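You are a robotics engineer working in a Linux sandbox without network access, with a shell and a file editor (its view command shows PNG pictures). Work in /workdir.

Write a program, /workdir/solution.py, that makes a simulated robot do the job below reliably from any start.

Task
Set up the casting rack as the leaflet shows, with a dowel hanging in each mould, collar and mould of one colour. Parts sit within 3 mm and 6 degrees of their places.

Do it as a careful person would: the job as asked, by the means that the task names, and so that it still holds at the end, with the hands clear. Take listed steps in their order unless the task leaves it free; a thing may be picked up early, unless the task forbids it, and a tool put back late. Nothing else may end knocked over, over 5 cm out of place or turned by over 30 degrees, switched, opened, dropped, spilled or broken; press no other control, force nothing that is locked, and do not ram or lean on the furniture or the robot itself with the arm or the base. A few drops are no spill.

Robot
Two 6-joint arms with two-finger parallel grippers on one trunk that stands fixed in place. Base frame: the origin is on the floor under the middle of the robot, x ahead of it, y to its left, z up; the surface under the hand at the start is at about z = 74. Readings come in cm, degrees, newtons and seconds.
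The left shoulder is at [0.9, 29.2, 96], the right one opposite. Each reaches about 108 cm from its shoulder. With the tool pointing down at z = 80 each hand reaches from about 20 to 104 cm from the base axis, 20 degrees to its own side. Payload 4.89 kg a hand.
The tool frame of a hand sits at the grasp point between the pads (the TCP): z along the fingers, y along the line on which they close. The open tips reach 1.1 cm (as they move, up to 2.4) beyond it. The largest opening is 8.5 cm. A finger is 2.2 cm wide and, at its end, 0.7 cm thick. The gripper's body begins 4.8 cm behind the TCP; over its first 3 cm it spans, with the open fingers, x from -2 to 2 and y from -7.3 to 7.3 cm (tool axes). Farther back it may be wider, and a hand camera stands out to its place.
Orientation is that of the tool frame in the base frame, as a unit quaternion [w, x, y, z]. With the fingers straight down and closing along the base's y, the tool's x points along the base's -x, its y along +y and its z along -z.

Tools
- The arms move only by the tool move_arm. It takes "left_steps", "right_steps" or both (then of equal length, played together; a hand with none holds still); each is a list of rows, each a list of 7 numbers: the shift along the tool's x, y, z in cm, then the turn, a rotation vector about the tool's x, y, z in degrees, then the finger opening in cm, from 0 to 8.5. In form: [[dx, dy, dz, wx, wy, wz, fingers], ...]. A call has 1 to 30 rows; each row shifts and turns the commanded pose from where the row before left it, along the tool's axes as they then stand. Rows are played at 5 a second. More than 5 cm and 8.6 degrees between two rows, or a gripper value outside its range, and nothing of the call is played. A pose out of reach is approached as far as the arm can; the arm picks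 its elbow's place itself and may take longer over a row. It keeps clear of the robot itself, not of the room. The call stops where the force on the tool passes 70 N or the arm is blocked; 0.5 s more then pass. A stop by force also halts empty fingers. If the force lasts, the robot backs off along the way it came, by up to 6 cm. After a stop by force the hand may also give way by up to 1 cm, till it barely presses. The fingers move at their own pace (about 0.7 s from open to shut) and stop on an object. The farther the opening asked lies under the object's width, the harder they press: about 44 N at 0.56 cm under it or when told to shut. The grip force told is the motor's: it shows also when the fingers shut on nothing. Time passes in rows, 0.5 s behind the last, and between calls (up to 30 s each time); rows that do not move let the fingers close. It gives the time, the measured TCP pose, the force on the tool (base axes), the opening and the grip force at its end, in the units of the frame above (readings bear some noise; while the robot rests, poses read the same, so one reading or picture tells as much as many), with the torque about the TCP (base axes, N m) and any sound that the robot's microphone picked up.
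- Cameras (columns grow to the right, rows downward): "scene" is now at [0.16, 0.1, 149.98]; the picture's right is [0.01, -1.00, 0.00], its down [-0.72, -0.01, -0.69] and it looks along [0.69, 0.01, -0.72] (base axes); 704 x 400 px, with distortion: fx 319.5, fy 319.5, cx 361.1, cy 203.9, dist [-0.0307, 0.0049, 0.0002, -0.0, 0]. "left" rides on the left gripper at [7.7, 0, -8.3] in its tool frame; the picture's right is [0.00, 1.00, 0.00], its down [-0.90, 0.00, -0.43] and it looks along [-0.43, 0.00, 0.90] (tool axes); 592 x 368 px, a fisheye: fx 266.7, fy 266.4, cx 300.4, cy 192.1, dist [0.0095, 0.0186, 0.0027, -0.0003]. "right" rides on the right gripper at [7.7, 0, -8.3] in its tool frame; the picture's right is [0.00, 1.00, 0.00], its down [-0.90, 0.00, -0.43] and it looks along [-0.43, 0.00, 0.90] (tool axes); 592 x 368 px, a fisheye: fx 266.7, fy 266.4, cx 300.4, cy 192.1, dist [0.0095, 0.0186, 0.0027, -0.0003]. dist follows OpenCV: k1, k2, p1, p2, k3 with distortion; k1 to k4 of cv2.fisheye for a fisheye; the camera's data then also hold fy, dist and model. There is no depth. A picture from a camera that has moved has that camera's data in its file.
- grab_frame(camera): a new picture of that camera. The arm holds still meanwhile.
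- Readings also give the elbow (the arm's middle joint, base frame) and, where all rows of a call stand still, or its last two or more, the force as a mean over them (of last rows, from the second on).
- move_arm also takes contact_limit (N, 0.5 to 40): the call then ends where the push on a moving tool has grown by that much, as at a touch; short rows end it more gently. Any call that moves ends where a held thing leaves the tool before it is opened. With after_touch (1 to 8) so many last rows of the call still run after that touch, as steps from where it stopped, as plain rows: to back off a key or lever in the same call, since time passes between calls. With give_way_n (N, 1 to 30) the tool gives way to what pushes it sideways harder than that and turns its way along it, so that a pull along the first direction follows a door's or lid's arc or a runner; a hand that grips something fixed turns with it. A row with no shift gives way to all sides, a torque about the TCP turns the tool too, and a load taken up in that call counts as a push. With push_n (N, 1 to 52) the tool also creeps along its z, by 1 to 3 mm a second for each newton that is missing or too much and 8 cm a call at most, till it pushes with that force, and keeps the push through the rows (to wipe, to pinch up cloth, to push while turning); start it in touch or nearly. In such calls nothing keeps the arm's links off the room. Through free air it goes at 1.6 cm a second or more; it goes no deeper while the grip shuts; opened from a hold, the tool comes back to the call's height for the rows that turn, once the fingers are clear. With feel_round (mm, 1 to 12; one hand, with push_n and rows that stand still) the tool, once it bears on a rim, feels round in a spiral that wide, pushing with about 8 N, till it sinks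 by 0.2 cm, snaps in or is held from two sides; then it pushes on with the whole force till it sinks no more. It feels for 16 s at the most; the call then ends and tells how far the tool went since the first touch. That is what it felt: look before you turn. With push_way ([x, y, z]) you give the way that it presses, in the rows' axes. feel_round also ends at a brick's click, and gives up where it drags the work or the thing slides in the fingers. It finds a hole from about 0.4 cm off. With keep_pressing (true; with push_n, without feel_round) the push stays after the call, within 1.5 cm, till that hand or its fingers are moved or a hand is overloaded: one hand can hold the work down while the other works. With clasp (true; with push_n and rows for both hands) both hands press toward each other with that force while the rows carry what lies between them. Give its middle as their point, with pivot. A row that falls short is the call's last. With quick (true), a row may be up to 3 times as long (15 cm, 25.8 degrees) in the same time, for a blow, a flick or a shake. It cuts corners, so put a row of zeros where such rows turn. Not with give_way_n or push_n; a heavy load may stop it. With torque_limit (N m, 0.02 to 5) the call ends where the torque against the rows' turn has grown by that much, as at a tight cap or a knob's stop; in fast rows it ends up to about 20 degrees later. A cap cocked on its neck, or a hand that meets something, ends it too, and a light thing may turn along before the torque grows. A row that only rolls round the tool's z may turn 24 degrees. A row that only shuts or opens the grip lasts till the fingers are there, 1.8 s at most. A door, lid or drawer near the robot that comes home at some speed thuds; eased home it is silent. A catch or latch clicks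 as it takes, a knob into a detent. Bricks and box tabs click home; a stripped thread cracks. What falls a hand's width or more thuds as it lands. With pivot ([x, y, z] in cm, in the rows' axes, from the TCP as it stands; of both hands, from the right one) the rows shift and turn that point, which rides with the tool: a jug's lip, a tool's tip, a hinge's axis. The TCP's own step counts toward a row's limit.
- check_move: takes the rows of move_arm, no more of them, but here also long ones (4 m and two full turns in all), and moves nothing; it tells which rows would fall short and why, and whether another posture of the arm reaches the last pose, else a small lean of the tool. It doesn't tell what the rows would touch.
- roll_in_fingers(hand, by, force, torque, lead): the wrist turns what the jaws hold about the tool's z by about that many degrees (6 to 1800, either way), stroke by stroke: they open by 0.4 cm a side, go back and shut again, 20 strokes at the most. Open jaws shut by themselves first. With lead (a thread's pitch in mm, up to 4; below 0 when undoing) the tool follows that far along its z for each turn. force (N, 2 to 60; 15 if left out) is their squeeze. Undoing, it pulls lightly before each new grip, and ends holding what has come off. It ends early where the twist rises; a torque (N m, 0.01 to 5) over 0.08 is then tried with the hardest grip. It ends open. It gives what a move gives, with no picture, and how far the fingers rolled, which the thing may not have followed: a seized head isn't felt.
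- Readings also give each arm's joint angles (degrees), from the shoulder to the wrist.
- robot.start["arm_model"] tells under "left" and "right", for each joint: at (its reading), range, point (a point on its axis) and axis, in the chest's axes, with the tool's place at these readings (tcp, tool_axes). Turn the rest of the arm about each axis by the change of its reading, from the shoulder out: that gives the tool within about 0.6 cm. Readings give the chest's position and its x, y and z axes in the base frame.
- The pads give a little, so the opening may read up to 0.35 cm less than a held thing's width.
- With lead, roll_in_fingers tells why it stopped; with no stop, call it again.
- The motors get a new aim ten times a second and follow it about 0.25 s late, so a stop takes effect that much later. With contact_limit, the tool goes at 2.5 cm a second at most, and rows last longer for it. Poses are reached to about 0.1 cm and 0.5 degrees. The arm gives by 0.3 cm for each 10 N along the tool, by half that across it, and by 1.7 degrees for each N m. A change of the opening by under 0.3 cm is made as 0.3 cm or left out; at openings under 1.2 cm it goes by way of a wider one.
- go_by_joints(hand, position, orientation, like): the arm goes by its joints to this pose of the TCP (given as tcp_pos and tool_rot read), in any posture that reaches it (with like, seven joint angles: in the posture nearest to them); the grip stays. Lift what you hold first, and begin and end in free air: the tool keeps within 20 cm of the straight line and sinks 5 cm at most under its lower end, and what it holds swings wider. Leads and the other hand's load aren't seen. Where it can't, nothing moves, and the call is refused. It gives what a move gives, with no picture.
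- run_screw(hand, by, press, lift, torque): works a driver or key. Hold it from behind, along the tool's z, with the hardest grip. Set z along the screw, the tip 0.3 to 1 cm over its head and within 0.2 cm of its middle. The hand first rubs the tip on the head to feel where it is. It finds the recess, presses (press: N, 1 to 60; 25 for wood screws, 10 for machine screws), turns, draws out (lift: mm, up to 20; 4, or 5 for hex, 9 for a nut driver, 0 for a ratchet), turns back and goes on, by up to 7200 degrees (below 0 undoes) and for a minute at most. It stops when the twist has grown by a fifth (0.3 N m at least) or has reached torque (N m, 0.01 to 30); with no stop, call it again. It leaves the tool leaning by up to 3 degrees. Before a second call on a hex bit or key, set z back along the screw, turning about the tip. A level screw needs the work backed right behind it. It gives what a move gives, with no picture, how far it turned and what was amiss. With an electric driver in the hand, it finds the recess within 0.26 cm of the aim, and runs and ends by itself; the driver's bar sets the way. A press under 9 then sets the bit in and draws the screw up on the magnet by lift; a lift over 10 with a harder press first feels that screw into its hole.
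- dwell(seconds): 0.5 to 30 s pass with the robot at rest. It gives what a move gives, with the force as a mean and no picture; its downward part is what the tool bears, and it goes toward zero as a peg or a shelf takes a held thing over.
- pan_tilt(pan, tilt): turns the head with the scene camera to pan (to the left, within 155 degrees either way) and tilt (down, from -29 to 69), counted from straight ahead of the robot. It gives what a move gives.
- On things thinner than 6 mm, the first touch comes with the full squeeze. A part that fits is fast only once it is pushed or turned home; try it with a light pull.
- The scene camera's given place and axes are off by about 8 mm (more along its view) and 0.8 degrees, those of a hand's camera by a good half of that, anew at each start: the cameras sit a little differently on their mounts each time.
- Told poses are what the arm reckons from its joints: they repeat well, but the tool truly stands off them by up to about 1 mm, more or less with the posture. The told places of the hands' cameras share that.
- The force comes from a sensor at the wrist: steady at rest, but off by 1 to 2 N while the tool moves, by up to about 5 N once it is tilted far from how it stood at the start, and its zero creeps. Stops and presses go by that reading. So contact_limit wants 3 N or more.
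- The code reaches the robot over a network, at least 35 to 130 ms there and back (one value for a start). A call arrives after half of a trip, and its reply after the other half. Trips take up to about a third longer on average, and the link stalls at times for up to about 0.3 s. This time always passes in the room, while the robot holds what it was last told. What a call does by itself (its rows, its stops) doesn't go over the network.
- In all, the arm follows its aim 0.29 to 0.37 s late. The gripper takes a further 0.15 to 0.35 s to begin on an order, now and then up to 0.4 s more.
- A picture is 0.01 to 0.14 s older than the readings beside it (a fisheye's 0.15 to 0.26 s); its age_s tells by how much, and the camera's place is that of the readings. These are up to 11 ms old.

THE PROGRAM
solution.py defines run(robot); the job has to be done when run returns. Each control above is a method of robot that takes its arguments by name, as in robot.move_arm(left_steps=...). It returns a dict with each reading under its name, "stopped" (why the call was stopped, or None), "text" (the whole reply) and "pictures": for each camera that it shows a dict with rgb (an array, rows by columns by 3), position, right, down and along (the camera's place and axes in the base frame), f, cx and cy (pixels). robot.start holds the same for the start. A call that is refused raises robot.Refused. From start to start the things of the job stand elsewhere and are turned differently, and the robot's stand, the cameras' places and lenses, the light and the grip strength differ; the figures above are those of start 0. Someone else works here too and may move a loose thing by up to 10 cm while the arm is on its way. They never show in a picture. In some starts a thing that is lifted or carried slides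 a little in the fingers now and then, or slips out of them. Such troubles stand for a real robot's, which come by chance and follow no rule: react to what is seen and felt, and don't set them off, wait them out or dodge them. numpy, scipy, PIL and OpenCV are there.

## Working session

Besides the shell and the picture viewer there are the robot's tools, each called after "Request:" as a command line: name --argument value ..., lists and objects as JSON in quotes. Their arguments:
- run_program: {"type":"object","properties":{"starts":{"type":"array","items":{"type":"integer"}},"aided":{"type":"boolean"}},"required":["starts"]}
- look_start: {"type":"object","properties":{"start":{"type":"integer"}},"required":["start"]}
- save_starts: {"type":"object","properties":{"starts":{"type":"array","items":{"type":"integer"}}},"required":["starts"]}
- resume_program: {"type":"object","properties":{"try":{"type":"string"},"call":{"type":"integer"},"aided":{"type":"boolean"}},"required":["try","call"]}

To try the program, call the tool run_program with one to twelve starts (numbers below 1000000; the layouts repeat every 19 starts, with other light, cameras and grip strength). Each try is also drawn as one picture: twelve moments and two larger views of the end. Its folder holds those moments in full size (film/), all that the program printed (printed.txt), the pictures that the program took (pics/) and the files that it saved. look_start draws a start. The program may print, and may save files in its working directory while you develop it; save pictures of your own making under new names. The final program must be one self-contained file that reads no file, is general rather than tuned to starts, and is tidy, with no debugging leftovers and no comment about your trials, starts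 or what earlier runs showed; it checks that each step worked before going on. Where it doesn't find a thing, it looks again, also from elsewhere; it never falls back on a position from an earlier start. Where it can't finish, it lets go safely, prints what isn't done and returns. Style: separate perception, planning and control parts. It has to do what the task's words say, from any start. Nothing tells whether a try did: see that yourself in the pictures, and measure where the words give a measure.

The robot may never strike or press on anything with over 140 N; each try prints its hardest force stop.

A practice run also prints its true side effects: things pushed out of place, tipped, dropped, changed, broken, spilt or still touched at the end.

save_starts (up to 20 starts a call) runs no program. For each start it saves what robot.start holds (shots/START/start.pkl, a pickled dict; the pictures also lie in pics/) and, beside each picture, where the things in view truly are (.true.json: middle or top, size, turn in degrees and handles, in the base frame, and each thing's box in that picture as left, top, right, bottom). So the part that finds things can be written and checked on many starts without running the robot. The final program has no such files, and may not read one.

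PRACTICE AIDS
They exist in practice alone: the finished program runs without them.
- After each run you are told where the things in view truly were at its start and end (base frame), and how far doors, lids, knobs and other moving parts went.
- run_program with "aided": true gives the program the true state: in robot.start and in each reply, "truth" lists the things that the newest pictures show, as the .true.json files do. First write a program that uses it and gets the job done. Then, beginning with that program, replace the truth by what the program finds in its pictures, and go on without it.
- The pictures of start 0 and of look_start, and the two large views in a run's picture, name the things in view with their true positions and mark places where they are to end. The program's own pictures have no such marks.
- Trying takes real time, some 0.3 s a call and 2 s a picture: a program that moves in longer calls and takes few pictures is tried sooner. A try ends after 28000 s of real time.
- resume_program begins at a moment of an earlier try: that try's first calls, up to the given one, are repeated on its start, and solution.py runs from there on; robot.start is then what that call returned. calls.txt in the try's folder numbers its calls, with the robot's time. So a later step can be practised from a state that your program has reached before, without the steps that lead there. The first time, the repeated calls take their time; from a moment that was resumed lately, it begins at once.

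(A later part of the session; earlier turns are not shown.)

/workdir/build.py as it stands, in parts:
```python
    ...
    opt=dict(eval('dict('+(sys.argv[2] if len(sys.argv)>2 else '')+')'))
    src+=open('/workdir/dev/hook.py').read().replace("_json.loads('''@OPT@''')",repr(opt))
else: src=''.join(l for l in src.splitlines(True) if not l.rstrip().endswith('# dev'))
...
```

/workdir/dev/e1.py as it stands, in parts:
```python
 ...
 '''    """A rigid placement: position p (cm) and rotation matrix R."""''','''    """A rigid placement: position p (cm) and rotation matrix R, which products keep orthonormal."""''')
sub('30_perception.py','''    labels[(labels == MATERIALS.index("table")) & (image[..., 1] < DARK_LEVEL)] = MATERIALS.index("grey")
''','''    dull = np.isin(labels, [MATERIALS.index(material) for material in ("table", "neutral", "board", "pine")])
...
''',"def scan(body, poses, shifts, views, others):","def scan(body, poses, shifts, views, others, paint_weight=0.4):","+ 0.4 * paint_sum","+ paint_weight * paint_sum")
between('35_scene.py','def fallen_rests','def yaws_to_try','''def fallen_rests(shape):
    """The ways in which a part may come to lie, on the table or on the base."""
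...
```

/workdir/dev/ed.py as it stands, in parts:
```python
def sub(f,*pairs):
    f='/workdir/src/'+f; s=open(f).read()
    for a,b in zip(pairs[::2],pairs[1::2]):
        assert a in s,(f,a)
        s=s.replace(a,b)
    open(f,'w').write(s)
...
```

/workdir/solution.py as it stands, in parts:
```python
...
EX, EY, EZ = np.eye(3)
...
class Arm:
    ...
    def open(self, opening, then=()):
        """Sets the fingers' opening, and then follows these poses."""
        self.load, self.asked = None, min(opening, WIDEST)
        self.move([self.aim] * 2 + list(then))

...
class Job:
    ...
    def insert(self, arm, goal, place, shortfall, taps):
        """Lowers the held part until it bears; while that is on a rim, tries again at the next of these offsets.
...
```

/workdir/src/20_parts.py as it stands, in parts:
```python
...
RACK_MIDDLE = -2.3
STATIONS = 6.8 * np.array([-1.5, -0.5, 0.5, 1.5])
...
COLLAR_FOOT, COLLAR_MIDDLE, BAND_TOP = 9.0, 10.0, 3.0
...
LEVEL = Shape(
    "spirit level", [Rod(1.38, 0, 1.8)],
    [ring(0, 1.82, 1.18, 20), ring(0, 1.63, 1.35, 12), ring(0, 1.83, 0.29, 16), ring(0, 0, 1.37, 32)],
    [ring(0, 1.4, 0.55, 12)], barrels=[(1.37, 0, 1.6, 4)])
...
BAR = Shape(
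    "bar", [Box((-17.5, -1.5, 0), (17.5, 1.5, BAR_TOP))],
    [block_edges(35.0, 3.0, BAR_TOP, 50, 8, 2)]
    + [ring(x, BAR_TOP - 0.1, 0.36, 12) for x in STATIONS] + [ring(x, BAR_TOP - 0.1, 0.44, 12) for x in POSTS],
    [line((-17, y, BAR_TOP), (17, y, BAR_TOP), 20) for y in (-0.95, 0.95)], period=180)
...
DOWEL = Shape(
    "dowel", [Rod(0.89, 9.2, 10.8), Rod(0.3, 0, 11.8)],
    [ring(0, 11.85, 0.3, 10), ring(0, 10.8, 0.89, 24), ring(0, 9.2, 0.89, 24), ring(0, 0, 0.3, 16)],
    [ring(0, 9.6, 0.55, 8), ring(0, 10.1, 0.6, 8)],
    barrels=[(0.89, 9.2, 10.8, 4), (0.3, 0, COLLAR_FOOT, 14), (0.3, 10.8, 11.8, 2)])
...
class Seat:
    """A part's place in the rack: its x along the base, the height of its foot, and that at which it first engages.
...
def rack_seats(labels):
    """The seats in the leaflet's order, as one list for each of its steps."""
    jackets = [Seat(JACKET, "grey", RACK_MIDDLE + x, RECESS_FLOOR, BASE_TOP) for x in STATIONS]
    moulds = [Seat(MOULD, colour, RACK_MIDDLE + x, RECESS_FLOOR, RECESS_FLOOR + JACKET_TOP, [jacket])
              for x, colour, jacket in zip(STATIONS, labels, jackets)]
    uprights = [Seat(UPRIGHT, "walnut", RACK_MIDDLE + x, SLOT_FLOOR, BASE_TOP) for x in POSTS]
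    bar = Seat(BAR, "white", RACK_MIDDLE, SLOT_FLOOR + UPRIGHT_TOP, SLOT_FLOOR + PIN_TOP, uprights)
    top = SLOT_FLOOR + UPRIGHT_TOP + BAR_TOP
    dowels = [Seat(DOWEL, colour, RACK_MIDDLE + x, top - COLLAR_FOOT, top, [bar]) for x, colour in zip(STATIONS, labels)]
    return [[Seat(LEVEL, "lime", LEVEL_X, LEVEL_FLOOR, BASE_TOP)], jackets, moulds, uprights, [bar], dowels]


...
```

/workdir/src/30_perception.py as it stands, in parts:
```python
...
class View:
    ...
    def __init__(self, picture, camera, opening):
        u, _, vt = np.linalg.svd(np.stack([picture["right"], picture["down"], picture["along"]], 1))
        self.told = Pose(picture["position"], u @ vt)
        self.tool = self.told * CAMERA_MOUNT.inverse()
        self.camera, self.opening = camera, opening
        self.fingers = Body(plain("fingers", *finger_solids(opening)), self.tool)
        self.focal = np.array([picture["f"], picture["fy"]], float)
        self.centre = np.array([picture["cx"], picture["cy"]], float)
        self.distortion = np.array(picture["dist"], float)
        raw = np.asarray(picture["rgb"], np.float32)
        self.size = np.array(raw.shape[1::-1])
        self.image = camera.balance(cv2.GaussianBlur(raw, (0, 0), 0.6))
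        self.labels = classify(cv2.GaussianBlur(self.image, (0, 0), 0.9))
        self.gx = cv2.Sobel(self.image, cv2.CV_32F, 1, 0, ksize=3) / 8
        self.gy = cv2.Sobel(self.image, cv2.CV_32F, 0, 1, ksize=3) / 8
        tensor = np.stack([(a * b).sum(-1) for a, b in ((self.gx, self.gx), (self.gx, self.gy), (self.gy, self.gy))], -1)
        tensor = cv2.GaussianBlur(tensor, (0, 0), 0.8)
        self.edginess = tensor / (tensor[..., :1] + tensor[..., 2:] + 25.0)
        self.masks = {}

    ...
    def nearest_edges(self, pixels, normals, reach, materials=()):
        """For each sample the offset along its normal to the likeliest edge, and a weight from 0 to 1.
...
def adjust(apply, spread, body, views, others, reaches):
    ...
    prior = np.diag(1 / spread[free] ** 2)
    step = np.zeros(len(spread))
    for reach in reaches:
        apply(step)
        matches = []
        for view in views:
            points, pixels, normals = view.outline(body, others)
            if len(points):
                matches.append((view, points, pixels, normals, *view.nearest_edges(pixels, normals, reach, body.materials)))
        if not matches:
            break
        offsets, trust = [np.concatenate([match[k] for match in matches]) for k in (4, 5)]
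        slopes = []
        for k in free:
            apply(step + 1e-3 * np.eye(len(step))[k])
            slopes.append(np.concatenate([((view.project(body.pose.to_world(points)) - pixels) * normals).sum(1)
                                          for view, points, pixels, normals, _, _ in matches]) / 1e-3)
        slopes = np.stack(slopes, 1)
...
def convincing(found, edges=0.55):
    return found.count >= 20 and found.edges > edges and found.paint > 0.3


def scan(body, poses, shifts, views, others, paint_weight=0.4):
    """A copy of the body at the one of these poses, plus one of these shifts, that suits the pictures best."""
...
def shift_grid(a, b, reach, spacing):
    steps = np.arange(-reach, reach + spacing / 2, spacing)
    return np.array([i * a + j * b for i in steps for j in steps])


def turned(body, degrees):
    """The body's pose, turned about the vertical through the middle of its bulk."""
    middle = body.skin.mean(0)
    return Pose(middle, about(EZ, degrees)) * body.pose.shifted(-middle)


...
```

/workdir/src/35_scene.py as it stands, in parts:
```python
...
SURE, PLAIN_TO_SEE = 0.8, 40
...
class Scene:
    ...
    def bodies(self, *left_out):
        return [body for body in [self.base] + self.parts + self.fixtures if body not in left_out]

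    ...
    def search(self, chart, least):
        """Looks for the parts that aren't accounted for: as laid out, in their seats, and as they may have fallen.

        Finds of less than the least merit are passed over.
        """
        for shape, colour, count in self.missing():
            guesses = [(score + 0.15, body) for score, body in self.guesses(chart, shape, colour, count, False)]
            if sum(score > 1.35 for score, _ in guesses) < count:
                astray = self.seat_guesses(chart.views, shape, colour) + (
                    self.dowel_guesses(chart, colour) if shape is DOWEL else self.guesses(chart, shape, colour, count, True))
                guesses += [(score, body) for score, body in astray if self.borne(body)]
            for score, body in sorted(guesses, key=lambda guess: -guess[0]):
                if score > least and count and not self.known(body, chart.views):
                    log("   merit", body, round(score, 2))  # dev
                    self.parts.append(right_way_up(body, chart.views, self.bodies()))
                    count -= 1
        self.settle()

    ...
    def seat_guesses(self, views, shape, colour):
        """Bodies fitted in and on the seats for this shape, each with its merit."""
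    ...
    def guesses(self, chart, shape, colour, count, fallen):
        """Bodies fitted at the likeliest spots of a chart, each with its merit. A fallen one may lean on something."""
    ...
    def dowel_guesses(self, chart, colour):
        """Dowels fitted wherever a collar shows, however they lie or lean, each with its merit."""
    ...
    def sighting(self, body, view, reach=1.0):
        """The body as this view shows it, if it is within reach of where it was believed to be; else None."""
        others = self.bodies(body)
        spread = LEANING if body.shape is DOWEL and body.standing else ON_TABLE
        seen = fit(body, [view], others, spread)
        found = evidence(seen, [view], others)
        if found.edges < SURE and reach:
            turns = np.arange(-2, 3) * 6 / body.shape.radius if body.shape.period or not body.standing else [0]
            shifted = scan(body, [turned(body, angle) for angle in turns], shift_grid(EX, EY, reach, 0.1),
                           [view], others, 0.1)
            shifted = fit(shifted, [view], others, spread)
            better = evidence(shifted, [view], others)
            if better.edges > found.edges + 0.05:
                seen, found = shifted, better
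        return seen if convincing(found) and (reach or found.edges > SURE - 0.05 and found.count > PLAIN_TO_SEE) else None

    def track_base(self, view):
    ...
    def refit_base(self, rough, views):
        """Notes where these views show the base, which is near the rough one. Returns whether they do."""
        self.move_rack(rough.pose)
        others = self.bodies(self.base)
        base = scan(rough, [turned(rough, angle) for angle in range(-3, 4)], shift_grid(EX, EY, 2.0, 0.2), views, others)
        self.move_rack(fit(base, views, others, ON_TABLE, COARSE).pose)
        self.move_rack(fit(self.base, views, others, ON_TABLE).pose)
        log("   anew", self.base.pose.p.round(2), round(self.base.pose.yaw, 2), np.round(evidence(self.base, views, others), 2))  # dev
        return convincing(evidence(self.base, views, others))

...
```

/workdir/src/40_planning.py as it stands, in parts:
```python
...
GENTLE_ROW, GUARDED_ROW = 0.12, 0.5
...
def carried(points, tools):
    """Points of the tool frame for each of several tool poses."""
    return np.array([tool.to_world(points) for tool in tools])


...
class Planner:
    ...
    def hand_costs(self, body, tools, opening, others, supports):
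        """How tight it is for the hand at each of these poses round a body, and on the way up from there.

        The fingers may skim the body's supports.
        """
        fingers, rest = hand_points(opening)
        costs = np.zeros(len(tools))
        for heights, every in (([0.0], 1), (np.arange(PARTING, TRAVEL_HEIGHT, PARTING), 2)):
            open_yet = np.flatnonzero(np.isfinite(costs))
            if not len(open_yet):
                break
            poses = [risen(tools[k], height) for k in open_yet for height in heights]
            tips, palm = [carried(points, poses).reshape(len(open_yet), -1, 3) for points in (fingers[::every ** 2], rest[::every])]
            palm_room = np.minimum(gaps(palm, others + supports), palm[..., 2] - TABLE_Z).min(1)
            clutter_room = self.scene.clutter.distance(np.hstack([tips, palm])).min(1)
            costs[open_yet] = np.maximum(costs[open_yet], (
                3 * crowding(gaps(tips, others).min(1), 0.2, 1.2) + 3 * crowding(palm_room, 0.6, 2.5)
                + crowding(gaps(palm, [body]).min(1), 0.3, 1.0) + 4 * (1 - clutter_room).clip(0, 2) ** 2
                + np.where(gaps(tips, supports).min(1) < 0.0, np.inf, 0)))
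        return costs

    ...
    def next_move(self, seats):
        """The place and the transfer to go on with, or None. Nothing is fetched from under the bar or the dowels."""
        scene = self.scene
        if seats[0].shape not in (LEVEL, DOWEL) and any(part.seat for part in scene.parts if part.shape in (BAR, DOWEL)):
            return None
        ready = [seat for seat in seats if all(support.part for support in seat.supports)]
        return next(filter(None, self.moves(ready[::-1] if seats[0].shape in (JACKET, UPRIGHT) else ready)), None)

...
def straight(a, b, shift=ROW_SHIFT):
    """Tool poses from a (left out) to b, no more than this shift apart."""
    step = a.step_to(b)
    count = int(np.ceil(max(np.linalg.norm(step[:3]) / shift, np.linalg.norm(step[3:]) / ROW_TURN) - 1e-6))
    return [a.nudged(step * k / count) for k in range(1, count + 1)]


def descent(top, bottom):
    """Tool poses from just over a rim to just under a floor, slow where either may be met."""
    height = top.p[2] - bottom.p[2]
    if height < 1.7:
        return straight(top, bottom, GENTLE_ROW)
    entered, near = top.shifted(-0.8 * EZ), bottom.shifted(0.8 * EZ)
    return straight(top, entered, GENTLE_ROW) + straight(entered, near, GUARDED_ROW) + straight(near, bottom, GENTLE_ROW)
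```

```bash
cd /workdir; cat > /tmp/e.py <<'EOF'
import sys; sys.path.insert(0,'/workdir/dev')
from ed import *
sub('20_parts.py','''    dowels = [Seat(DOWEL, colour, RACK_MIDDLE + x, top - COLLAR_FOOT, top, [bar]) for x, colour in zip(STATIONS, labels)]
''','''    dowels = [Seat(DOWEL, colour, RACK_MIDDLE + x, top - COLLAR_FOOT, top, [bar])
              for x, colour in zip(STATIONS, labels)]
''')
sub('30_perception.py','''        tensor = np.stack([(a * b).sum(-1) for a, b in ((self.gx, self.gx), (self.gx, self.gy), (self.gy, self.gy))], -1)
        tensor = cv2.GaussianBlur(tensor, (0, 0), 0.8)
''','''        products = [(a * b).sum(-1) for a, b in ((self.gx, self.gx), (self.gx, self.gy), (self.gy, self.gy))]
        tensor = cv2.GaussianBlur(np.stack(products, -1), (0, 0), 0.8)
''','''                matches.append((view, points, pixels, normals, *view.nearest_edges(pixels, normals, reach, body.materials)))
''','''                offsets, trust = view.nearest_edges(pixels, normals, reach, body.materials)
                matches.append((view, points, pixels, normals, offsets, trust))
''')
sub('35_scene.py','''                astray = self.seat_guesses(chart.views, shape, colour) + (
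                    self.dowel_guesses(chart, colour) if shape is DOWEL else self.guesses(chart, shape, colour, count, True))
''','''                astray = self.seat_guesses(chart.views, shape, colour)
                astray += (self.dowel_guesses(chart, colour) if shape is DOWEL
                           else self.guesses(chart, shape, colour, count, True))
''','''        return seen if convincing(found) and (reach or found.edges > SURE - 0.05 and found.count > PLAIN_TO_SEE) else None
''','''        certain = found.edges > SURE - 0.05 and found.count > PLAIN_TO_SEE
        return seen if convincing(found) and (reach or certain) else None
''','''        """The body as this view shows it, if it is within reach of where it was believed to be; else None."""
''','''        """The body as this view shows it, if it is within reach of where it was believed to be; else None.

        With no reach, only a certain match counts.
        """
''','''        others = self.bodies(self.base)
        base = scan(rough, [turned(rough, angle) for angle in range(-3, 4)], shift_grid(EX, EY, 2.0, 0.2), views, others)
''','''        others, poses = self.bodies(self.base), [turned(rough, angle) for angle in range(-3, 4)]
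        base = scan(rough, poses, shift_grid(EX, EY, 2.0, 0.2), views, others)
''')
sub('40_planning.py','''            tips, palm = [carried(points, poses).reshape(len(open_yet), -1, 3) for points in (fingers[::every ** 2], rest[::every])]
''','''            tips, palm = [carried(points, poses).reshape(len(open_yet), -1, 3)
                          for points in (fingers[::every ** 2], rest[::every])]
''','''        scene = self.scene
        if seats[0].shape not in (LEVEL, DOWEL) and any(part.seat for part in scene.parts if part.shape in (BAR, DOWEL)):
''','''        roofed = any(part.seat for part in self.scene.parts if part.shape in (BAR, DOWEL))
        if roofed and seats[0].shape not in (LEVEL, DOWEL):
''','''    return straight(top, entered, GENTLE_ROW) + straight(entered, near, GUARDED_ROW) + straight(near, bottom, GENTLE_ROW)
''','''    return (straight(top, entered, GENTLE_ROW) + straight(entered, near, GUARDED_ROW)
            + straight(near, bottom, GENTLE_ROW))
''')
EOF
python3 /tmp/e.py; python3 build.py;  awk 'length>120{print FNR": "$0}' solution.py
cat > dev/unused.py <<'EOF'
import ast,re,collections
s=open('/workdir/solution.py').read(); t=ast.parse(s)
names=collections.Counter(re.findall(r'[A-Za-z_]\w*',s))
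for n in ast.walk(t):
    if isinstance(n,(ast.FunctionDef,ast.ClassDef)) and names[n.name]<2: print('def',n.name)
    if isinstance(n,ast.Name) and isinstance(n.ctx,ast.Store) and names[n.id]<2: print('name',n.id)
    if isinstance(n,ast.Attribute) and isinstance(n.ctx,ast.Store) and names[n.attr]<2: print('attr',n.attr)
    if isinstance(n,ast.FunctionDef):
        st={x.id for x in ast.walk(n) if isinstance(x,ast.Name) and isinstance(x.ctx,ast.Store)}|{a.arg for a in n.args.args}
        ld={x.id for x in ast.walk(n) if isinstance(x,ast.Name) and isinstance(x.ctx,ast.Load)}
        if st-ld-{'_','self'}: print(n.name,st-ld-{'_','self'})
import builtins
defined={x.id for x in ast.walk(t) if isinstance(x,ast.Name) and isinstance(x.ctx,ast.Store)}|{a.arg for x in ast.walk(t) if isinstance(x,ast.arguments) for a in x.args+([x.vararg] if x.vararg else [])}|{x.name for x in ast.walk(t) if isinstance(x,(ast.FunctionDef,ast.ClassDef,ast.ExceptHandler))}|{a.asname or a.name for x in ast.walk(t) if isinstance(x,(ast.Import,ast.ImportFrom)) for a in x.names}|set(dir(builtins))
print('undefined',{x.id for x in ast.walk(t) if isinstance(x,ast.Name)}-defined)
EOF
python3 dev/unused.py; nproc; (for d in 036_start34 036_start35 025_start33 026_start32 020_start31 020_start30 020_start29 013_start28; do echo runs/$d; done) | xargs -P4 -n2 python3 dev/t27.py
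```

```text
2319 lines
def run
def __mul__
target {'base'}
spots {'score'}
undefined set()
2
runs/036_start34 [] off 0.00 level [np.float64(1.48)] least 1.37 34s
runs/020_start31 [] off 0.00 level [np.float64(1.44)] least 1.38 35s
runs/025_start33 [] off 0.00 level [np.float64(1.47)] least 1.46 36s
runs/020_start29 [] off 0.00 level [np.float64(1.33)] least 1.33 46s
runs/020_start30 [] off 0.00 level [np.float64(1.42)] least 1.42 36s
runs/026_start32 [] off 0.00 level [np.float64(1.47)] least 1.38 35s
runs/013_start28 [] off 0.00 level [np.float64(1.27)] least 1.27 34s
runs/036_start35 [] off 0.00 level [np.float64(1.45)] least 1.23 50s
```

Request:
run_program --starts '[36,37,38]'

```text
start 36: the program ran to its end; ended at 663 s after 217 calls; force stops 0; side effects: none; picture: runs/042_start36/film.png
truly, at the start (base frame, cm): casting rack base middle [80.8, 3.2, 75.1], turned -88.0 degrees; round spirit level middle [74.0, -20.8, 74.9], turned -93.0 degrees; mould jacket middle [67.3, 21.0, 75.7], turned 3.0 degrees; silicone mould middle [75.0, -40.9, 76.4], turned 140.0 degrees; collared dowel middle [86.0, -32.7, 80.4], turned 90.0 degrees; mould jacket middle [70.6, 41.3, 75.7], turned 89.0 degrees; silicone mould middle [70.0, -26.9, 76.4], turned 161.0 degrees; collared dowel middle [86.2, -36.8, 80.4], turned 90.0 degrees; mould jacket middle [97.0, 37.5, 75.7], turned 128.0 degrees; silicone mould middle [65.3, -35.7, 76.4], turned 15.0 degrees; collared dowel middle [86.2, -24.2, 80.4], turned 90.0 degrees; mould jacket middle [76.3, 29.3, 75.7], turned -19.0 degrees; silicone mould middle [99.1, -32.0, 76.4], turned -102.0 degrees; collared dowel middle [85.9, -28.4, 80.4], turned 90.0 degrees; rack upright middle [63.1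, 29.9, 80.0], turned -128.0 degrees; rack upright middle [64.4, 41.1, 80.0], turned 154.0 degrees
truly, at the end (base frame, cm): casting rack base middle [80.8, 3.2, 75.1], turned -88.0 degrees; round spirit level middle [81.3, -14.8, 76.5], turned -93.0 degrees; mould jacket middle [81.0, -4.7, 77.0], turned -12.0 degrees; silicone mould middle [80.3, 15.7, 77.7], turned -176.0 degrees; collared dowel middle [80.4, 15.7, 83.0], turned -150.0 degrees; mould jacket middle [80.4, 15.7, 77.0], turned 59.0 degrees; silicone mould middle [80.6, 8.9, 77.7], turned -169.0 degrees; collared dowel middle [80.6, 8.9, 83.0], turned 120.0 degrees; mould jacket middle [80.6, 8.9, 77.0], turned 98.0 degrees; silicone mould middle [80.8, 2.1, 77.7], turned 45.0 degrees; collared dowel middle [80.8, 2.1, 83.0], turned 165.0 degrees; mould jacket middle [80.8, 2.1, 77.0], turned -49.0 degrees; silicone mould middle [81.0, -4.7, 77.7], turned -87.0 degrees; collared dowel middle [80.9, -4.6, 83.0], turned 105.0 degrees; rack upright middle [80.3, 21.2, 80.7], turned -88.0 degrees; rack upright middle [81.1, -10.2, 80.7], turned 91.0 degrees
The rack is set up.

start 37: the program ran to its end; ended at 651 s after 218 calls; force stops 0; side effects: none; picture: runs/042_start37/film.png
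truly, at the start (base frame, cm): casting rack base middle [76.5, 6.0, 75.1], turned -90.0 degrees; round spirit level middle [84.4, -12.5, 74.9], turned -149.0 degrees; mould jacket middle [70.3, 32.5, 75.7], turned 9.0 degrees; silicone mould middle [94.4, -27.7, 76.4], turned -21.0 degrees; collared dowel middle [84.7, -29.5, 80.4], turned 90.0 degrees; mould jacket middle [61.8, 36.2, 75.7], turned -31.0 degrees; silicone mould middle [77.1, -23.2, 76.4], turned 153.0 degrees; collared dowel middle [84.9, -33.6, 80.4], turned 90.0 degrees; mould jacket middle [67.8, 47.2, 75.7], turned 179.0 degrees; silicone mould middle [66.5, -26.1, 76.4], turned -24.0 degrees; collared dowel middle [84.9, -21.0, 80.4], turned 90.0 degrees; mould jacket middle [76.9, 46.3, 75.7], turned 10.0 degrees; silicone mould middle [65.8, -13.4, 76.4], turned -47.0 degrees; collared dowel middle [84.6, -25.2, 80.4], turned 90.0 degrees; rack upright middle [79.5, 38.2, 80.0], turned -64.0 degrees; rack upright middle [104.1, 38.0, 80.0], turned -13.0 degrees
truly, at the end (base frame, cm): casting rack base middle [76.5, 6.0, 75.1], turned -90.0 degrees; round spirit level middle [76.5, -12.0, 76.5], turned -149.0 degrees; mould jacket middle [76.5, 18.4, 77.0], turned -6.0 degrees; silicone mould middle [76.5, 18.4, 77.7], turned 84.0 degrees; collared dowel middle [76.5, 18.5, 83.0], turned -151.0 degrees; mould jacket middle [76.6, -1.9, 77.0], turned -61.0 degrees; silicone mould middle [76.5, 11.6, 77.7], turned -177.0 degrees; collared dowel middle [76.5, 11.7, 83.0], turned 120.0 degrees; mould jacket middle [76.5, 11.6, 77.0], turned 149.0 degrees; silicone mould middle [76.6, 4.9, 77.7], turned 6.0 degrees; collared dowel middle [76.5, 4.9, 83.0], turned 134.0 degrees; mould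 jacket middle [76.6, 4.9, 77.0], turned -20.0 degrees; silicone mould middle [76.6, -1.9, 77.7], turned -33.0 degrees; collared dowel middle [76.5, -1.9, 83.0], turned 105.0 degrees; rack upright middle [76.5, -7.4, 80.7], turned -90.0 degrees; rack upright middle [76.5, 24.0, 80.7], turned -90.0 degrees
The rack is set up.

start 38: the program ran to its end; ended at 623 s after 212 calls; force stops 0; side effects: none; picture: runs/042_start38/film.png
truly, at the start (base frame, cm): casting rack base middle [75.8, -8.8, 75.1], turned -89.0 degrees; round spirit level middle [69.3, -34.6, 74.9], turned 159.0 degrees; mould jacket middle [71.7, 20.9, 75.7], turned 26.0 degrees; silicone mould middle [79.3, -38.9, 76.4], turned -175.0 degrees; collared dowel middle [94.2, -37.8, 80.4], turned 77.0 degrees; mould jacket middle [62.6, 33.0, 75.7], turned -4.0 degrees; silicone mould middle [65.4, -27.7, 76.4], turned -34.0 degrees; collared dowel middle [93.5, -41.8, 80.4], turned 77.0 degrees; mould jacket middle [58.7, 14.6, 75.7], turned 39.0 degrees; silicone mould middle [69.9, -43.9, 76.4], turned 109.0 degrees; collared dowel middle [96.2, -29.5, 80.4], turned 77.0 degrees; mould jacket middle [62.9, 23.3, 75.7], turned 38.0 degrees; silicone mould middle [57.8, -12.0, 76.4], turned 102.0 degrees; collared dowel middle [95.0, -33.5, 80.4], turned 77.0 degrees; rack upright middle [83.4, 15.9, 80.0], turned -98.0 degrees; rack upright middle [75.6, 14.7, 80.0], turned -77.0 degrees
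truly, at the end (base frame, cm): casting rack base middle [75.8, -8.8, 75.1], turned -89.0 degrees; round spirit level middle [76.2, -26.8, 76.5], turned 174.0 degrees; mould jacket middle [75.6, 3.6, 77.0], turned 10.0 degrees; silicone mould middle [75.6, 3.6, 77.7], turned -145.0 degrees; collared dowel middle [75.6, 3.7, 83.0], turned 108.0 degrees; mould jacket middle [75.9, -10.0, 77.0], turned -33.0 degrees; silicone mould middle [75.7, -3.2, 77.7], turned -18.0 degrees; collared dowel middle [75.8, -3.0, 83.0], turned 107.0 degrees; mould jacket middle [76.0, -16.8, 77.0], turned 9.0 degrees; silicone mould middle [75.9, -10.0, 77.7], turned 139.0 degrees; collared dowel middle [75.9, -9.9, 83.0], turned 93.0 degrees; mould jacket middle [75.8, -3.1, 77.0], turned 23.0 degrees; silicone mould middle [76.0, -16.8, 77.7], turned 102.0 degrees; collared dowel middle [76.0, -16.7, 83.0], turned 92.0 degrees; rack upright middle [75.5, 9.2, 80.7], turned -89.0 degrees; rack upright middle [76.1, -22.2, 80.7], turned -89.0 degrees
The rack is set up.
```

View /workdir/runs/042_start36/film.png

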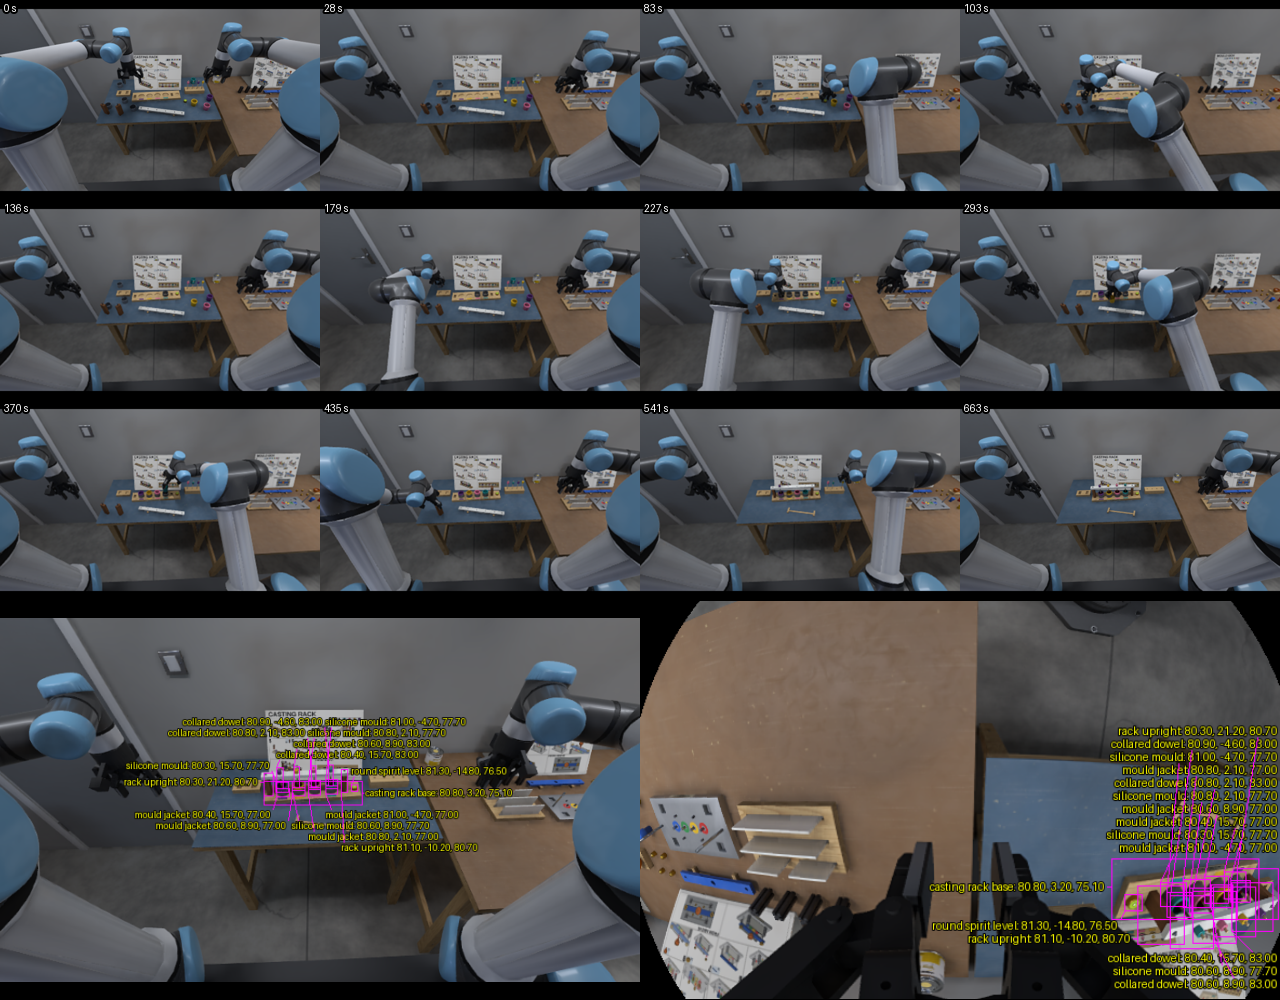

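```bash
cd /workdir; cp solution.py /tmp/final_a.py; cp -r src /tmp/src_042; ls runs/042_start36 runs/042_start36/film; cat runs/042_start3*/printed.txt
```

```text
runs/042_start36:
calls.txt
film
film.png
pics
printed.txt
solution.py

runs/042_start36/film:
00_0s.png
01_28s.png
02_83s.png
03_103s.png
04_136s.png
05_179s.png
06_227s.png
07_293s.png
08_370s.png
09_435s.png
10_541s.png
11_663s.png
The rack is set up.
The rack is set up.
The rack is set up.
```

```bash
cd /workdir; cat > dev/ends.py <<'EOF'
import cv2,sys,glob,os,numpy as np
ims=[]
for d in sys.argv[1:]:
    fs=sorted([f for f in glob.glob(d+'/pics/*.png') if '/000_' not in f],key=lambda f:int(os.path.basename(f).split('_')[0]))
    im=cv2.imread(fs[-1])[::-1,::-1].copy(); cv2.putText(im,os.path.basename(d),(5,360),0,.6,(0,255,255),2); ims.append(im)
c=min(3,len(ims))
while len(ims)%c: ims.append(ims[0]*0)
cv2.imwrite('/workdir/v/a.png',np.vstack([np.hstack(ims[i:i+c]) for i in range(0,len(ims),c)]))
EOF
rm -f v/a.png; python3 dev/ends.py runs/042_start3*
```

```text
(no output)
```

View /workdir/v/a.png

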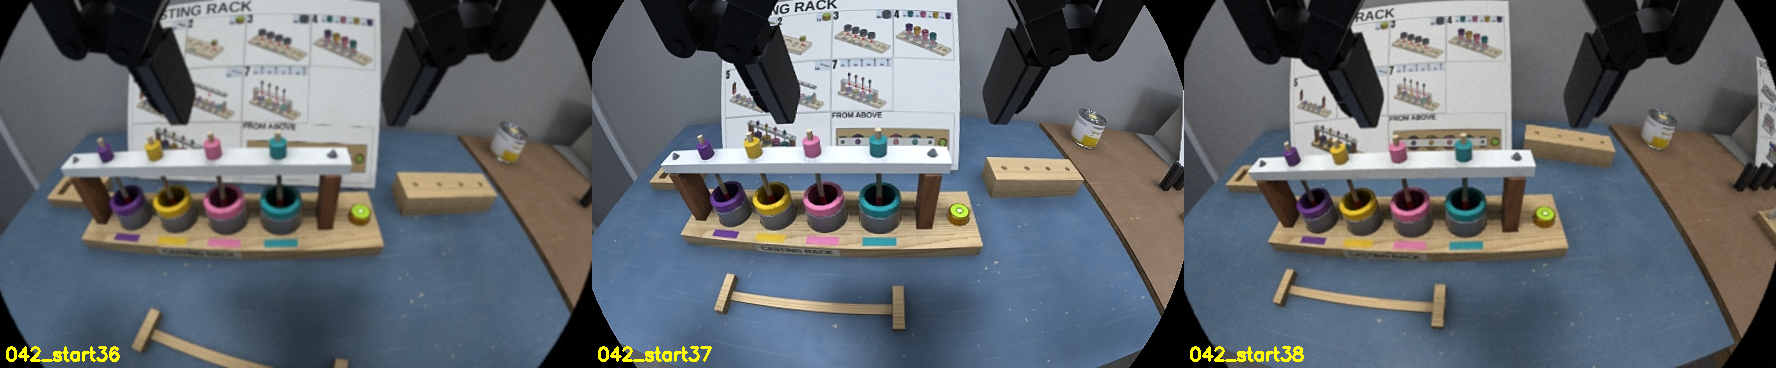

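Request:
run_program --starts '[39,40,41,42,43,44,45]'

```text
start 39: the program ran to its end; ended at 763 s after 250 calls; force stops 0; side effects: none; picture: runs/043_start39/film.png
truly, at the start (base frame, cm): casting rack base middle [75.8, 5.2, 75.1], turned -91.0 degrees; round spirit level middle [84.5, -6.1, 74.9], turned 84.0 degrees; mould jacket middle [61.9, 49.2, 75.7], turned 92.0 degrees; silicone mould middle [82.0, -27.4, 76.4], turned 124.0 degrees; collared dowel middle [92.0, -27.2, 80.4], turned 101.0 degrees; mould jacket middle [68.7, 30.3, 75.7], turned 72.0 degrees; silicone mould middle [72.2, -20.5, 76.4], turned 166.0 degrees; collared dowel middle [93.0, -31.2, 80.4], turned 101.0 degrees; mould jacket middle [59.1, 30.5, 75.7], turned 80.0 degrees; silicone mould middle [59.1, -8.3, 76.4], turned 77.0 degrees; collared dowel middle [90.5, -18.8, 80.4], turned 101.0 degrees; mould jacket middle [65.2, 38.8, 75.7], turned -159.0 degrees; silicone mould middle [62.0, -19.7, 76.4], turned 65.0 degrees; collared dowel middle [91.0, -23.0, 80.4], turned 101.0 degrees; rack upright middle [94.4, 41.8, 80.0], turned 80.0 degrees; rack upright middle [93.3, 36.2, 80.0], turned 146.0 degrees
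truly, at the end (base frame, cm): casting rack base middle [75.8, 5.2, 75.1], turned -91.0 degrees; round spirit level middle [75.5, -12.8, 76.5], turned 84.0 degrees; mould jacket middle [75.9, 10.9, 77.0], turned 68.0 degrees; silicone mould middle [76.0, 17.6, 77.7], turned 154.0 degrees; collared dowel middle [76.0, 17.7, 83.0], turned 151.0 degrees; mould jacket middle [76.0, 17.7, 77.0], turned 73.0 degrees; silicone mould middle [75.9, 10.9, 77.7], turned -164.0 degrees; collared dowel middle [75.9, 10.9, 83.0], turned 132.0 degrees; mould jacket middle [75.7, -2.7, 77.0], turned 51.0 degrees; silicone mould middle [75.8, 4.2, 77.7], turned 93.0 degrees; collared dowel middle [75.8, 4.0, 83.0], turned 131.0 degrees; mould jacket middle [75.8, 4.1, 77.0], turned 170.0 degrees; silicone mould middle [75.7, -2.7, 77.7], turned 81.0 degrees; collared dowel middle [75.7, -2.7, 83.0], turned 118.0 degrees; rack upright middle [76.1, 23.2, 80.7], turned 89.0 degrees; rack upright middle [75.6, -8.2, 80.7], turned 89.0 degrees
Looking again: the jacket isn't where it was.
Looking again: the purple dowel slipped out of the fingers.
The rack is set up.

start 40: the program ran to its end; ended at 639 s after 216 calls; force stops 0; side effects: none; picture: runs/043_start40/film.png
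truly, at the start (base frame, cm): casting rack base middle [65.3, 13.2, 75.1], turned -91.0 degrees; round spirit level middle [49.4, -3.7, 74.9], turned 48.0 degrees; mould jacket middle [54.5, 42.7, 75.7], turned -103.0 degrees; silicone mould middle [62.3, -17.3, 76.4], turned -109.0 degrees; collared dowel middle [76.3, -25.2, 80.4], turned 53.0 degrees; mould jacket middle [54.9, 52.0, 75.7], turned 143.0 degrees; silicone mould middle [64.2, -29.8, 76.4], turned -133.0 degrees; collared dowel middle [74.0, -28.5, 80.4], turned 53.0 degrees; mould jacket middle [68.9, 53.1, 75.7], turned -123.0 degrees; silicone mould middle [52.0, -16.8, 76.4], turned -38.0 degrees; collared dowel middle [81.5, -18.4, 80.4], turned 53.0 degrees; mould jacket middle [52.0, 33.4, 75.7], turned 86.0 degrees; silicone mould middle [74.7, 2.5, 76.4], turned -179.0 degrees; collared dowel middle [78.8, -21.6, 80.4], turned 53.0 degrees; rack upright middle [88.9, 52.1, 80.0], turned 142.0 degrees; rack upright middle [75.0, 29.5, 80.0], turned 86.0 degrees
truly, at the end (base frame, cm): casting rack base middle [65.3, 13.2, 75.1], turned -91.0 degrees; round spirit level middle [64.9, -4.8, 76.5], turned 48.0 degrees; mould jacket middle [65.5, 25.6, 77.0], turned -119.0 degrees; silicone mould middle [65.4, 25.6, 77.7], turned -79.0 degrees; collared dowel middle [65.5, 25.7, 83.0], turned 67.0 degrees; mould jacket middle [65.3, 12.1, 77.0], turned 98.0 degrees; silicone mould middle [65.5, 18.8, 77.7], turned -87.0 degrees; collared dowel middle [65.5, 18.9, 83.0], turned 83.0 degrees; mould jacket middle [65.2, 5.3, 77.0], turned -168.0 degrees; silicone mould middle [65.3, 12.1, 77.7], turned -23.0 degrees; collared dowel middle [65.4, 12.1, 83.0], turned 83.0 degrees; mould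 jacket middle [65.4, 18.8, 77.0], turned 73.0 degrees; silicone mould middle [65.2, 5.3, 77.7], turned -179.0 degrees; collared dowel middle [65.2, 5.3, 83.0], turned 83.0 degrees; rack upright middle [65.0, -0.2, 80.7], turned 89.0 degrees; rack upright middle [65.6, 31.2, 80.7], turned 89.0 degrees
The rack is set up.

start 41: the program ran to its end; ended at 656 s after 216 calls; force stops 0; side effects: none; picture: runs/043_start41/film.png
truly, at the start (base frame, cm): casting rack base middle [74.6, 5.6, 75.1], turned -95.0 degrees; round spirit level middle [76.0, -25.2, 74.9], turned -88.0 degrees; mould jacket middle [53.9, 7.1, 75.7], turned -102.0 degrees; silicone mould middle [54.3, -16.7, 76.4], turned -147.0 degrees; collared dowel middle [85.8, -29.5, 80.4], turned 82.0 degrees; mould jacket middle [62.9, 38.9, 75.7], turned -177.0 degrees; silicone mould middle [65.1, -25.7, 76.4], turned 165.0 degrees; collared dowel middle [85.4, -33.5, 80.4], turned 82.0 degrees; mould jacket middle [72.9, 41.1, 75.7], turned 178.0 degrees; silicone mould middle [56.5, -31.0, 76.4], turned -79.0 degrees; collared dowel middle [87.2, -21.1, 80.4], turned 82.0 degrees; mould jacket middle [89.0, 33.5, 75.7], turned 63.0 degrees; silicone mould middle [66.2, -33.4, 76.4], turned -58.0 degrees; collared dowel middle [86.3, -25.2, 80.4], turned 82.0 degrees; rack upright middle [62.8, 31.5, 80.0], turned -117.0 degrees; rack upright middle [89.5, 44.8, 80.0], turned -87.0 degrees
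truly, at the end (base frame, cm): casting rack base middle [74.6, 5.6, 75.1], turned -95.0 degrees; round spirit level middle [73.1, -12.3, 76.5], turned -72.0 degrees; mould jacket middle [73.9, -2.2, 77.0], turned -102.0 degrees; silicone mould middle [75.6, 18.1, 77.7], turned -118.0 degrees; collared dowel middle [75.5, 18.1, 83.0], turned -158.0 degrees; mould jacket middle [75.7, 18.1, 77.0], turned -177.0 degrees; silicone mould middle [75.0, 11.2, 77.7], turned -165.0 degrees; collared dowel middle [75.0, 11.4, 83.0], turned 111.0 degrees; mould jacket middle [74.5, 4.4, 77.0], turned 149.0 degrees; silicone mould middle [74.5, 4.4, 77.7], turned -49.0 degrees; collared dowel middle [74.4, 4.6, 83.0], turned 96.0 degrees; mould jacket middle [75.0, 11.2, 77.0], turned 48.0 degrees; silicone mould middle [73.9, -2.2, 77.7], turned -27.0 degrees; collared dowel middle [73.9, -2.3, 83.0], turned 96.0 degrees; rack upright middle [76.0, 23.6, 80.7], turned -95.0 degrees; rack upright middle [73.4, -7.7, 80.7], turned -95.0 degrees
The rack is set up.

start 42: the program ran to its end; ended at 805 s after 269 calls; force stops 0; side effects: none; picture: runs/043_start42/film.png
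truly, at the start (base frame, cm): casting rack base middle [65.6, 12.7, 75.1], turned -88.0 degrees; round spirit level middle [75.5, 9.1, 74.9], turned -155.0 degrees; mould jacket middle [56.2, 55.9, 75.7], turned 156.0 degrees; silicone mould middle [61.4, -15.3, 76.4], turned 54.0 degrees; collared dowel middle [72.0, -26.5, 80.4], turned 78.0 degrees; mould jacket middle [57.0, 44.4, 75.7], turned 132.0 degrees; silicone mould middle [90.5, -21.3, 76.4], turned -25.0 degrees; collared dowel middle [71.4, -30.5, 80.4], turned 78.0 degrees; mould jacket middle [67.8, 41.3, 75.7], turned -107.0 degrees; silicone mould middle [57.0, -30.2, 76.4], turned 168.0 degrees; collared dowel middle [73.9, -18.1, 80.4], turned 78.0 degrees; mould jacket middle [86.7, 44.7, 75.7], turned -100.0 degrees; silicone mould middle [83.2, -29.0, 76.4], turned -80.0 degrees; collared dowel middle [72.7, -22.2, 80.4], turned 78.0 degrees; rack upright middle [74.7, 19.4, 80.0], turned -146.0 degrees; rack upright middle [49.2, 34.7, 80.0], turned -147.0 degrees
truly, at the end (base frame, cm): casting rack base middle [65.6, 12.7, 75.1], turned -88.0 degrees; round spirit level middle [66.2, -5.3, 76.5], turned -170.0 degrees; mould jacket middle [65.6, 11.5, 77.0], turned 114.0 degrees; silicone mould middle [65.0, 25.2, 77.7], turned 84.0 degrees; collared dowel middle [65.1, 25.2, 83.0], turned 77.0 degrees; mould jacket middle [65.4, 18.4, 77.0], turned 101.0 degrees; silicone mould middle [65.4, 18.4, 77.7], turned 5.0 degrees; collared dowel middle [65.4, 18.4, 83.0], turned 122.0 degrees; mould jacket middle [65.1, 25.2, 77.0], turned -122.0 degrees; silicone mould middle [65.6, 11.5, 77.7], turned -163.0 degrees; collared dowel middle [65.6, 11.7, 83.0], turned 94.0 degrees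; mould jacket middle [65.8, 4.8, 77.0], turned -130.0 degrees; silicone mould middle [65.8, 4.8, 77.7], turned -50.0 degrees; collared dowel middle [65.8, 4.9, 83.0], turned 93.0 degrees; rack upright middle [64.9, 30.7, 80.7], turned -88.0 degrees; rack upright middle [66.0, -0.7, 80.7], turned 92.0 degrees
Looking again: the jacket isn't where it was.
Looking again: the left arm was stopped on its way.
Looking again: the purple mould isn't where it was.
Looking again: the pink mould slipped out of the fingers.
Looking again: the purple dowel slipped out of the fingers.
The rack is set up.

start 43: the program ran to its end; ended at 718 s after 238 calls; force stops 0; side effects: none; picture: runs/043_start43/film.png
truly, at the start (base frame, cm): casting rack base middle [79.8, 14.4, 75.1], turned -90.0 degrees; round spirit level middle [74.7, -21.9, 74.9], turned 172.0 degrees; mould jacket middle [74.4, 48.7, 75.7], turned -79.0 degrees; silicone mould middle [66.1, -12.0, 76.4], turned -160.0 degrees; collared dowel middle [87.3, -22.7, 80.4], turned 73.0 degrees; mould jacket middle [73.4, 40.7, 75.7], turned 88.0 degrees; silicone mould middle [78.0, -32.1, 76.4], turned -6.0 degrees; collared dowel middle [86.3, -26.6, 80.4], turned 73.0 degrees; mould jacket middle [102.8, 43.4, 75.7], turned 110.0 degrees; silicone mould middle [65.0, -25.8, 76.4], turned 18.0 degrees; collared dowel middle [90.0, -14.5, 80.4], turned 73.0 degrees; mould jacket middle [82.0, 45.4, 75.7], turned 73.0 degrees; silicone mould middle [76.2, -10.1, 76.4], turned 85.0 degrees; collared dowel middle [88.4, -18.5, 80.4], turned 73.0 degrees; rack upright middle [102.0, 35.2, 80.0], turned 34.0 degrees; rack upright middle [64.8, 34.1, 80.0], turned 138.0 degrees
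truly, at the end (base frame, cm): casting rack base middle [79.8, 14.4, 75.1], turned -90.0 degrees; round spirit level middle [79.9, -3.6, 76.5], turned -173.0 degrees; mould jacket middle [79.8, 13.2, 77.0], turned -109.0 degrees; silicone mould middle [79.7, 27.0, 77.7], turned -130.0 degrees; collared dowel middle [79.8, 26.9, 83.0], turned 58.0 degrees; mould jacket middle [79.8, 20.1, 77.0], turned 58.0 degrees; silicone mould middle [79.7, 20.1, 77.7], turned 23.0 degrees; collared dowel middle [79.7, 20.1, 83.0], turned 103.0 degrees; mould jacket middle [79.7, 26.9, 77.0], turned 79.0 degrees; silicone mould middle [79.8, 13.2, 77.7], turned 34.0 degrees; collared dowel middle [79.9, 13.3, 83.0], turned 59.0 degrees; mould jacket middle [79.8, 6.4, 77.0], turned 43.0 degrees; silicone mould middle [79.8, 6.4, 77.7], turned 100.0 degrees; collared dowel middle [79.9, 6.5, 83.0], turned 89.0 degrees; rack upright middle [79.8, 32.4, 80.7], turned 90.0 degrees; rack upright middle [79.8, 1.0, 80.7], turned 90.0 degrees
Looking again: the purple dowel isn't where it was.
The rack is set up.

start 44: the program ran to its end; ended at 672 s after 221 calls; force stops 0; side effects: none; picture: runs/043_start44/film.png
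truly, at the start (base frame, cm): casting rack base middle [76.4, 2.0, 75.1], turned -85.0 degrees; round spirit level middle [65.7, -42.6, 74.9], turned -14.0 degrees; mould jacket middle [71.0, 33.7, 75.7], turned 60.0 degrees; silicone mould middle [70.9, -32.8, 76.4], turned -119.0 degrees; collared dowel middle [80.6, -35.2, 80.4], turned 91.0 degrees; mould jacket middle [60.8, 45.0, 75.7], turned 87.0 degrees; silicone mould middle [60.2, -21.2, 76.4], turned 164.0 degrees; collared dowel middle [80.9, -39.2, 80.4], turned 91.0 degrees; mould jacket middle [92.0, 30.5, 75.7], turned 124.0 degrees; silicone mould middle [60.3, -33.8, 76.4], turned -172.0 degrees; collared dowel middle [80.6, -26.6, 80.4], turned 91.0 degrees; mould jacket middle [50.3, 27.0, 75.7], turned -139.0 degrees; silicone mould middle [97.1, -30.7, 76.4], turned 125.0 degrees; collared dowel middle [80.4, -30.8, 80.4], turned 91.0 degrees; rack upright middle [62.4, 28.5, 80.0], turned 136.0 degrees; rack upright middle [60.9, 37.7, 80.0], turned 143.0 degrees
truly, at the end (base frame, cm): casting rack base middle [76.4, 2.0, 75.1], turned -85.0 degrees; round spirit level middle [77.8, -15.9, 76.5], turned 16.0 degrees; mould jacket middle [75.5, 14.4, 77.0], turned 45.0 degrees; silicone mould middle [75.5, 14.3, 77.7], turned -90.0 degrees; collared dowel middle [75.5, 14.4, 83.0], turned 166.0 degrees; mould jacket middle [76.5, 0.8, 77.0], turned 57.0 degrees; silicone mould middle [76.0, 7.7, 77.7], turned 178.0 degrees; collared dowel middle [76.1, 7.7, 83.0], turned 121.0 degrees; mould jacket middle [76.0, 7.7, 77.0], turned 109.0 degrees; silicone mould middle [76.4, 0.8, 77.7], turned -142.0 degrees; collared dowel middle [76.6, 0.9, 83.0], turned 106.0 degrees; mould jacket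 middle [77.1, -5.9, 77.0], turned -169.0 degrees; silicone mould middle [77.1, -6.0, 77.7], turned 140.0 degrees; collared dowel middle [77.2, -5.9, 83.0], turned 107.0 degrees; rack upright middle [77.5, -11.4, 80.7], turned 94.0 degrees; rack upright middle [75.0, 19.9, 80.7], turned 94.0 degrees
The rack is set up.

start 45: the program ran to its end; ended at 644 s after 222 calls; force stops 0; side effects: none; picture: runs/043_start45/film.png
truly, at the start (base frame, cm): casting rack base middle [69.2, 0.3, 75.1], turned -91.0 degrees; round spirit level middle [93.9, -31.8, 74.9], turned 169.0 degrees; mould jacket middle [57.7, 36.8, 75.7], turned -61.0 degrees; silicone mould middle [49.2, -30.9, 76.4], turned 174.0 degrees; collared dowel middle [82.5, -32.1, 80.4], turned 87.0 degrees; mould jacket middle [54.6, 24.8, 75.7], turned -16.0 degrees; silicone mould middle [66.6, -34.6, 76.4], turned 177.0 degrees; collared dowel middle [82.4, -36.1, 80.4], turned 87.0 degrees; mould jacket middle [65.9, 26.4, 75.7], turned 179.0 degrees; silicone mould middle [56.2, -27.8, 76.4], turned 166.0 degrees; collared dowel middle [83.1, -23.5, 80.4], turned 87.0 degrees; mould jacket middle [49.6, 33.7, 75.7], turned -164.0 degrees; silicone mould middle [66.6, -26.7, 76.4], turned 123.0 degrees; collared dowel middle [82.6, -27.7, 80.4], turned 87.0 degrees; rack upright middle [86.0, 31.7, 80.0], turned 58.0 degrees; rack upright middle [90.5, 39.9, 80.0], turned 53.0 degrees
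truly, at the end (base frame, cm): casting rack base middle [69.2, 0.3, 75.1], turned -91.0 degrees; round spirit level middle [68.8, -17.8, 76.5], turned 169.0 degrees; mould jacket middle [69.4, 6.0, 77.0], turned -92.0 degrees; silicone mould middle [69.5, 12.7, 77.7], turned -156.0 degrees; collared dowel middle [69.5, 12.8, 83.0], turned 147.0 degrees; mould jacket middle [69.1, -7.6, 77.0], turned -46.0 degrees; silicone mould middle [69.5, 6.0, 77.7], turned -153.0 degrees; collared dowel middle [69.3, 6.0, 83.0], turned 116.0 degrees; mould jacket middle [69.5, 12.7, 77.0], turned 163.0 degrees; silicone mould middle [69.3, -0.7, 77.7], turned -164.0 degrees; collared dowel middle [69.2, -0.8, 83.0], turned 102.0 degrees; mould jacket middle [69.3, -0.8, 77.0], turned 165.0 degrees; silicone mould middle [69.1, -7.7, 77.7], turned 138.0 degrees; collared dowel middle [69.0, -7.6, 83.0], turned 102.0 degrees; rack upright middle [68.9, -13.2, 80.7], turned 89.0 degrees; rack upright middle [69.6, 18.3, 80.7], turned 89.0 degrees
The rack is set up.
```

```bash
cd /workdir; rm -f v/a.png; python3 dev/ends.py runs/043_start*; ls runs/043_start42/pics | head -5; head -5 runs/043_start42/calls.txt
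```

```text
000_left.json
000_left.png
000_right.json
000_right.png
000_scene.json
1 2.1 s move_arm
2 2.5 s grab_frame
3 4.4 s move_arm
4 4.8 s grab_frame
5 7.4 s move_arm
```

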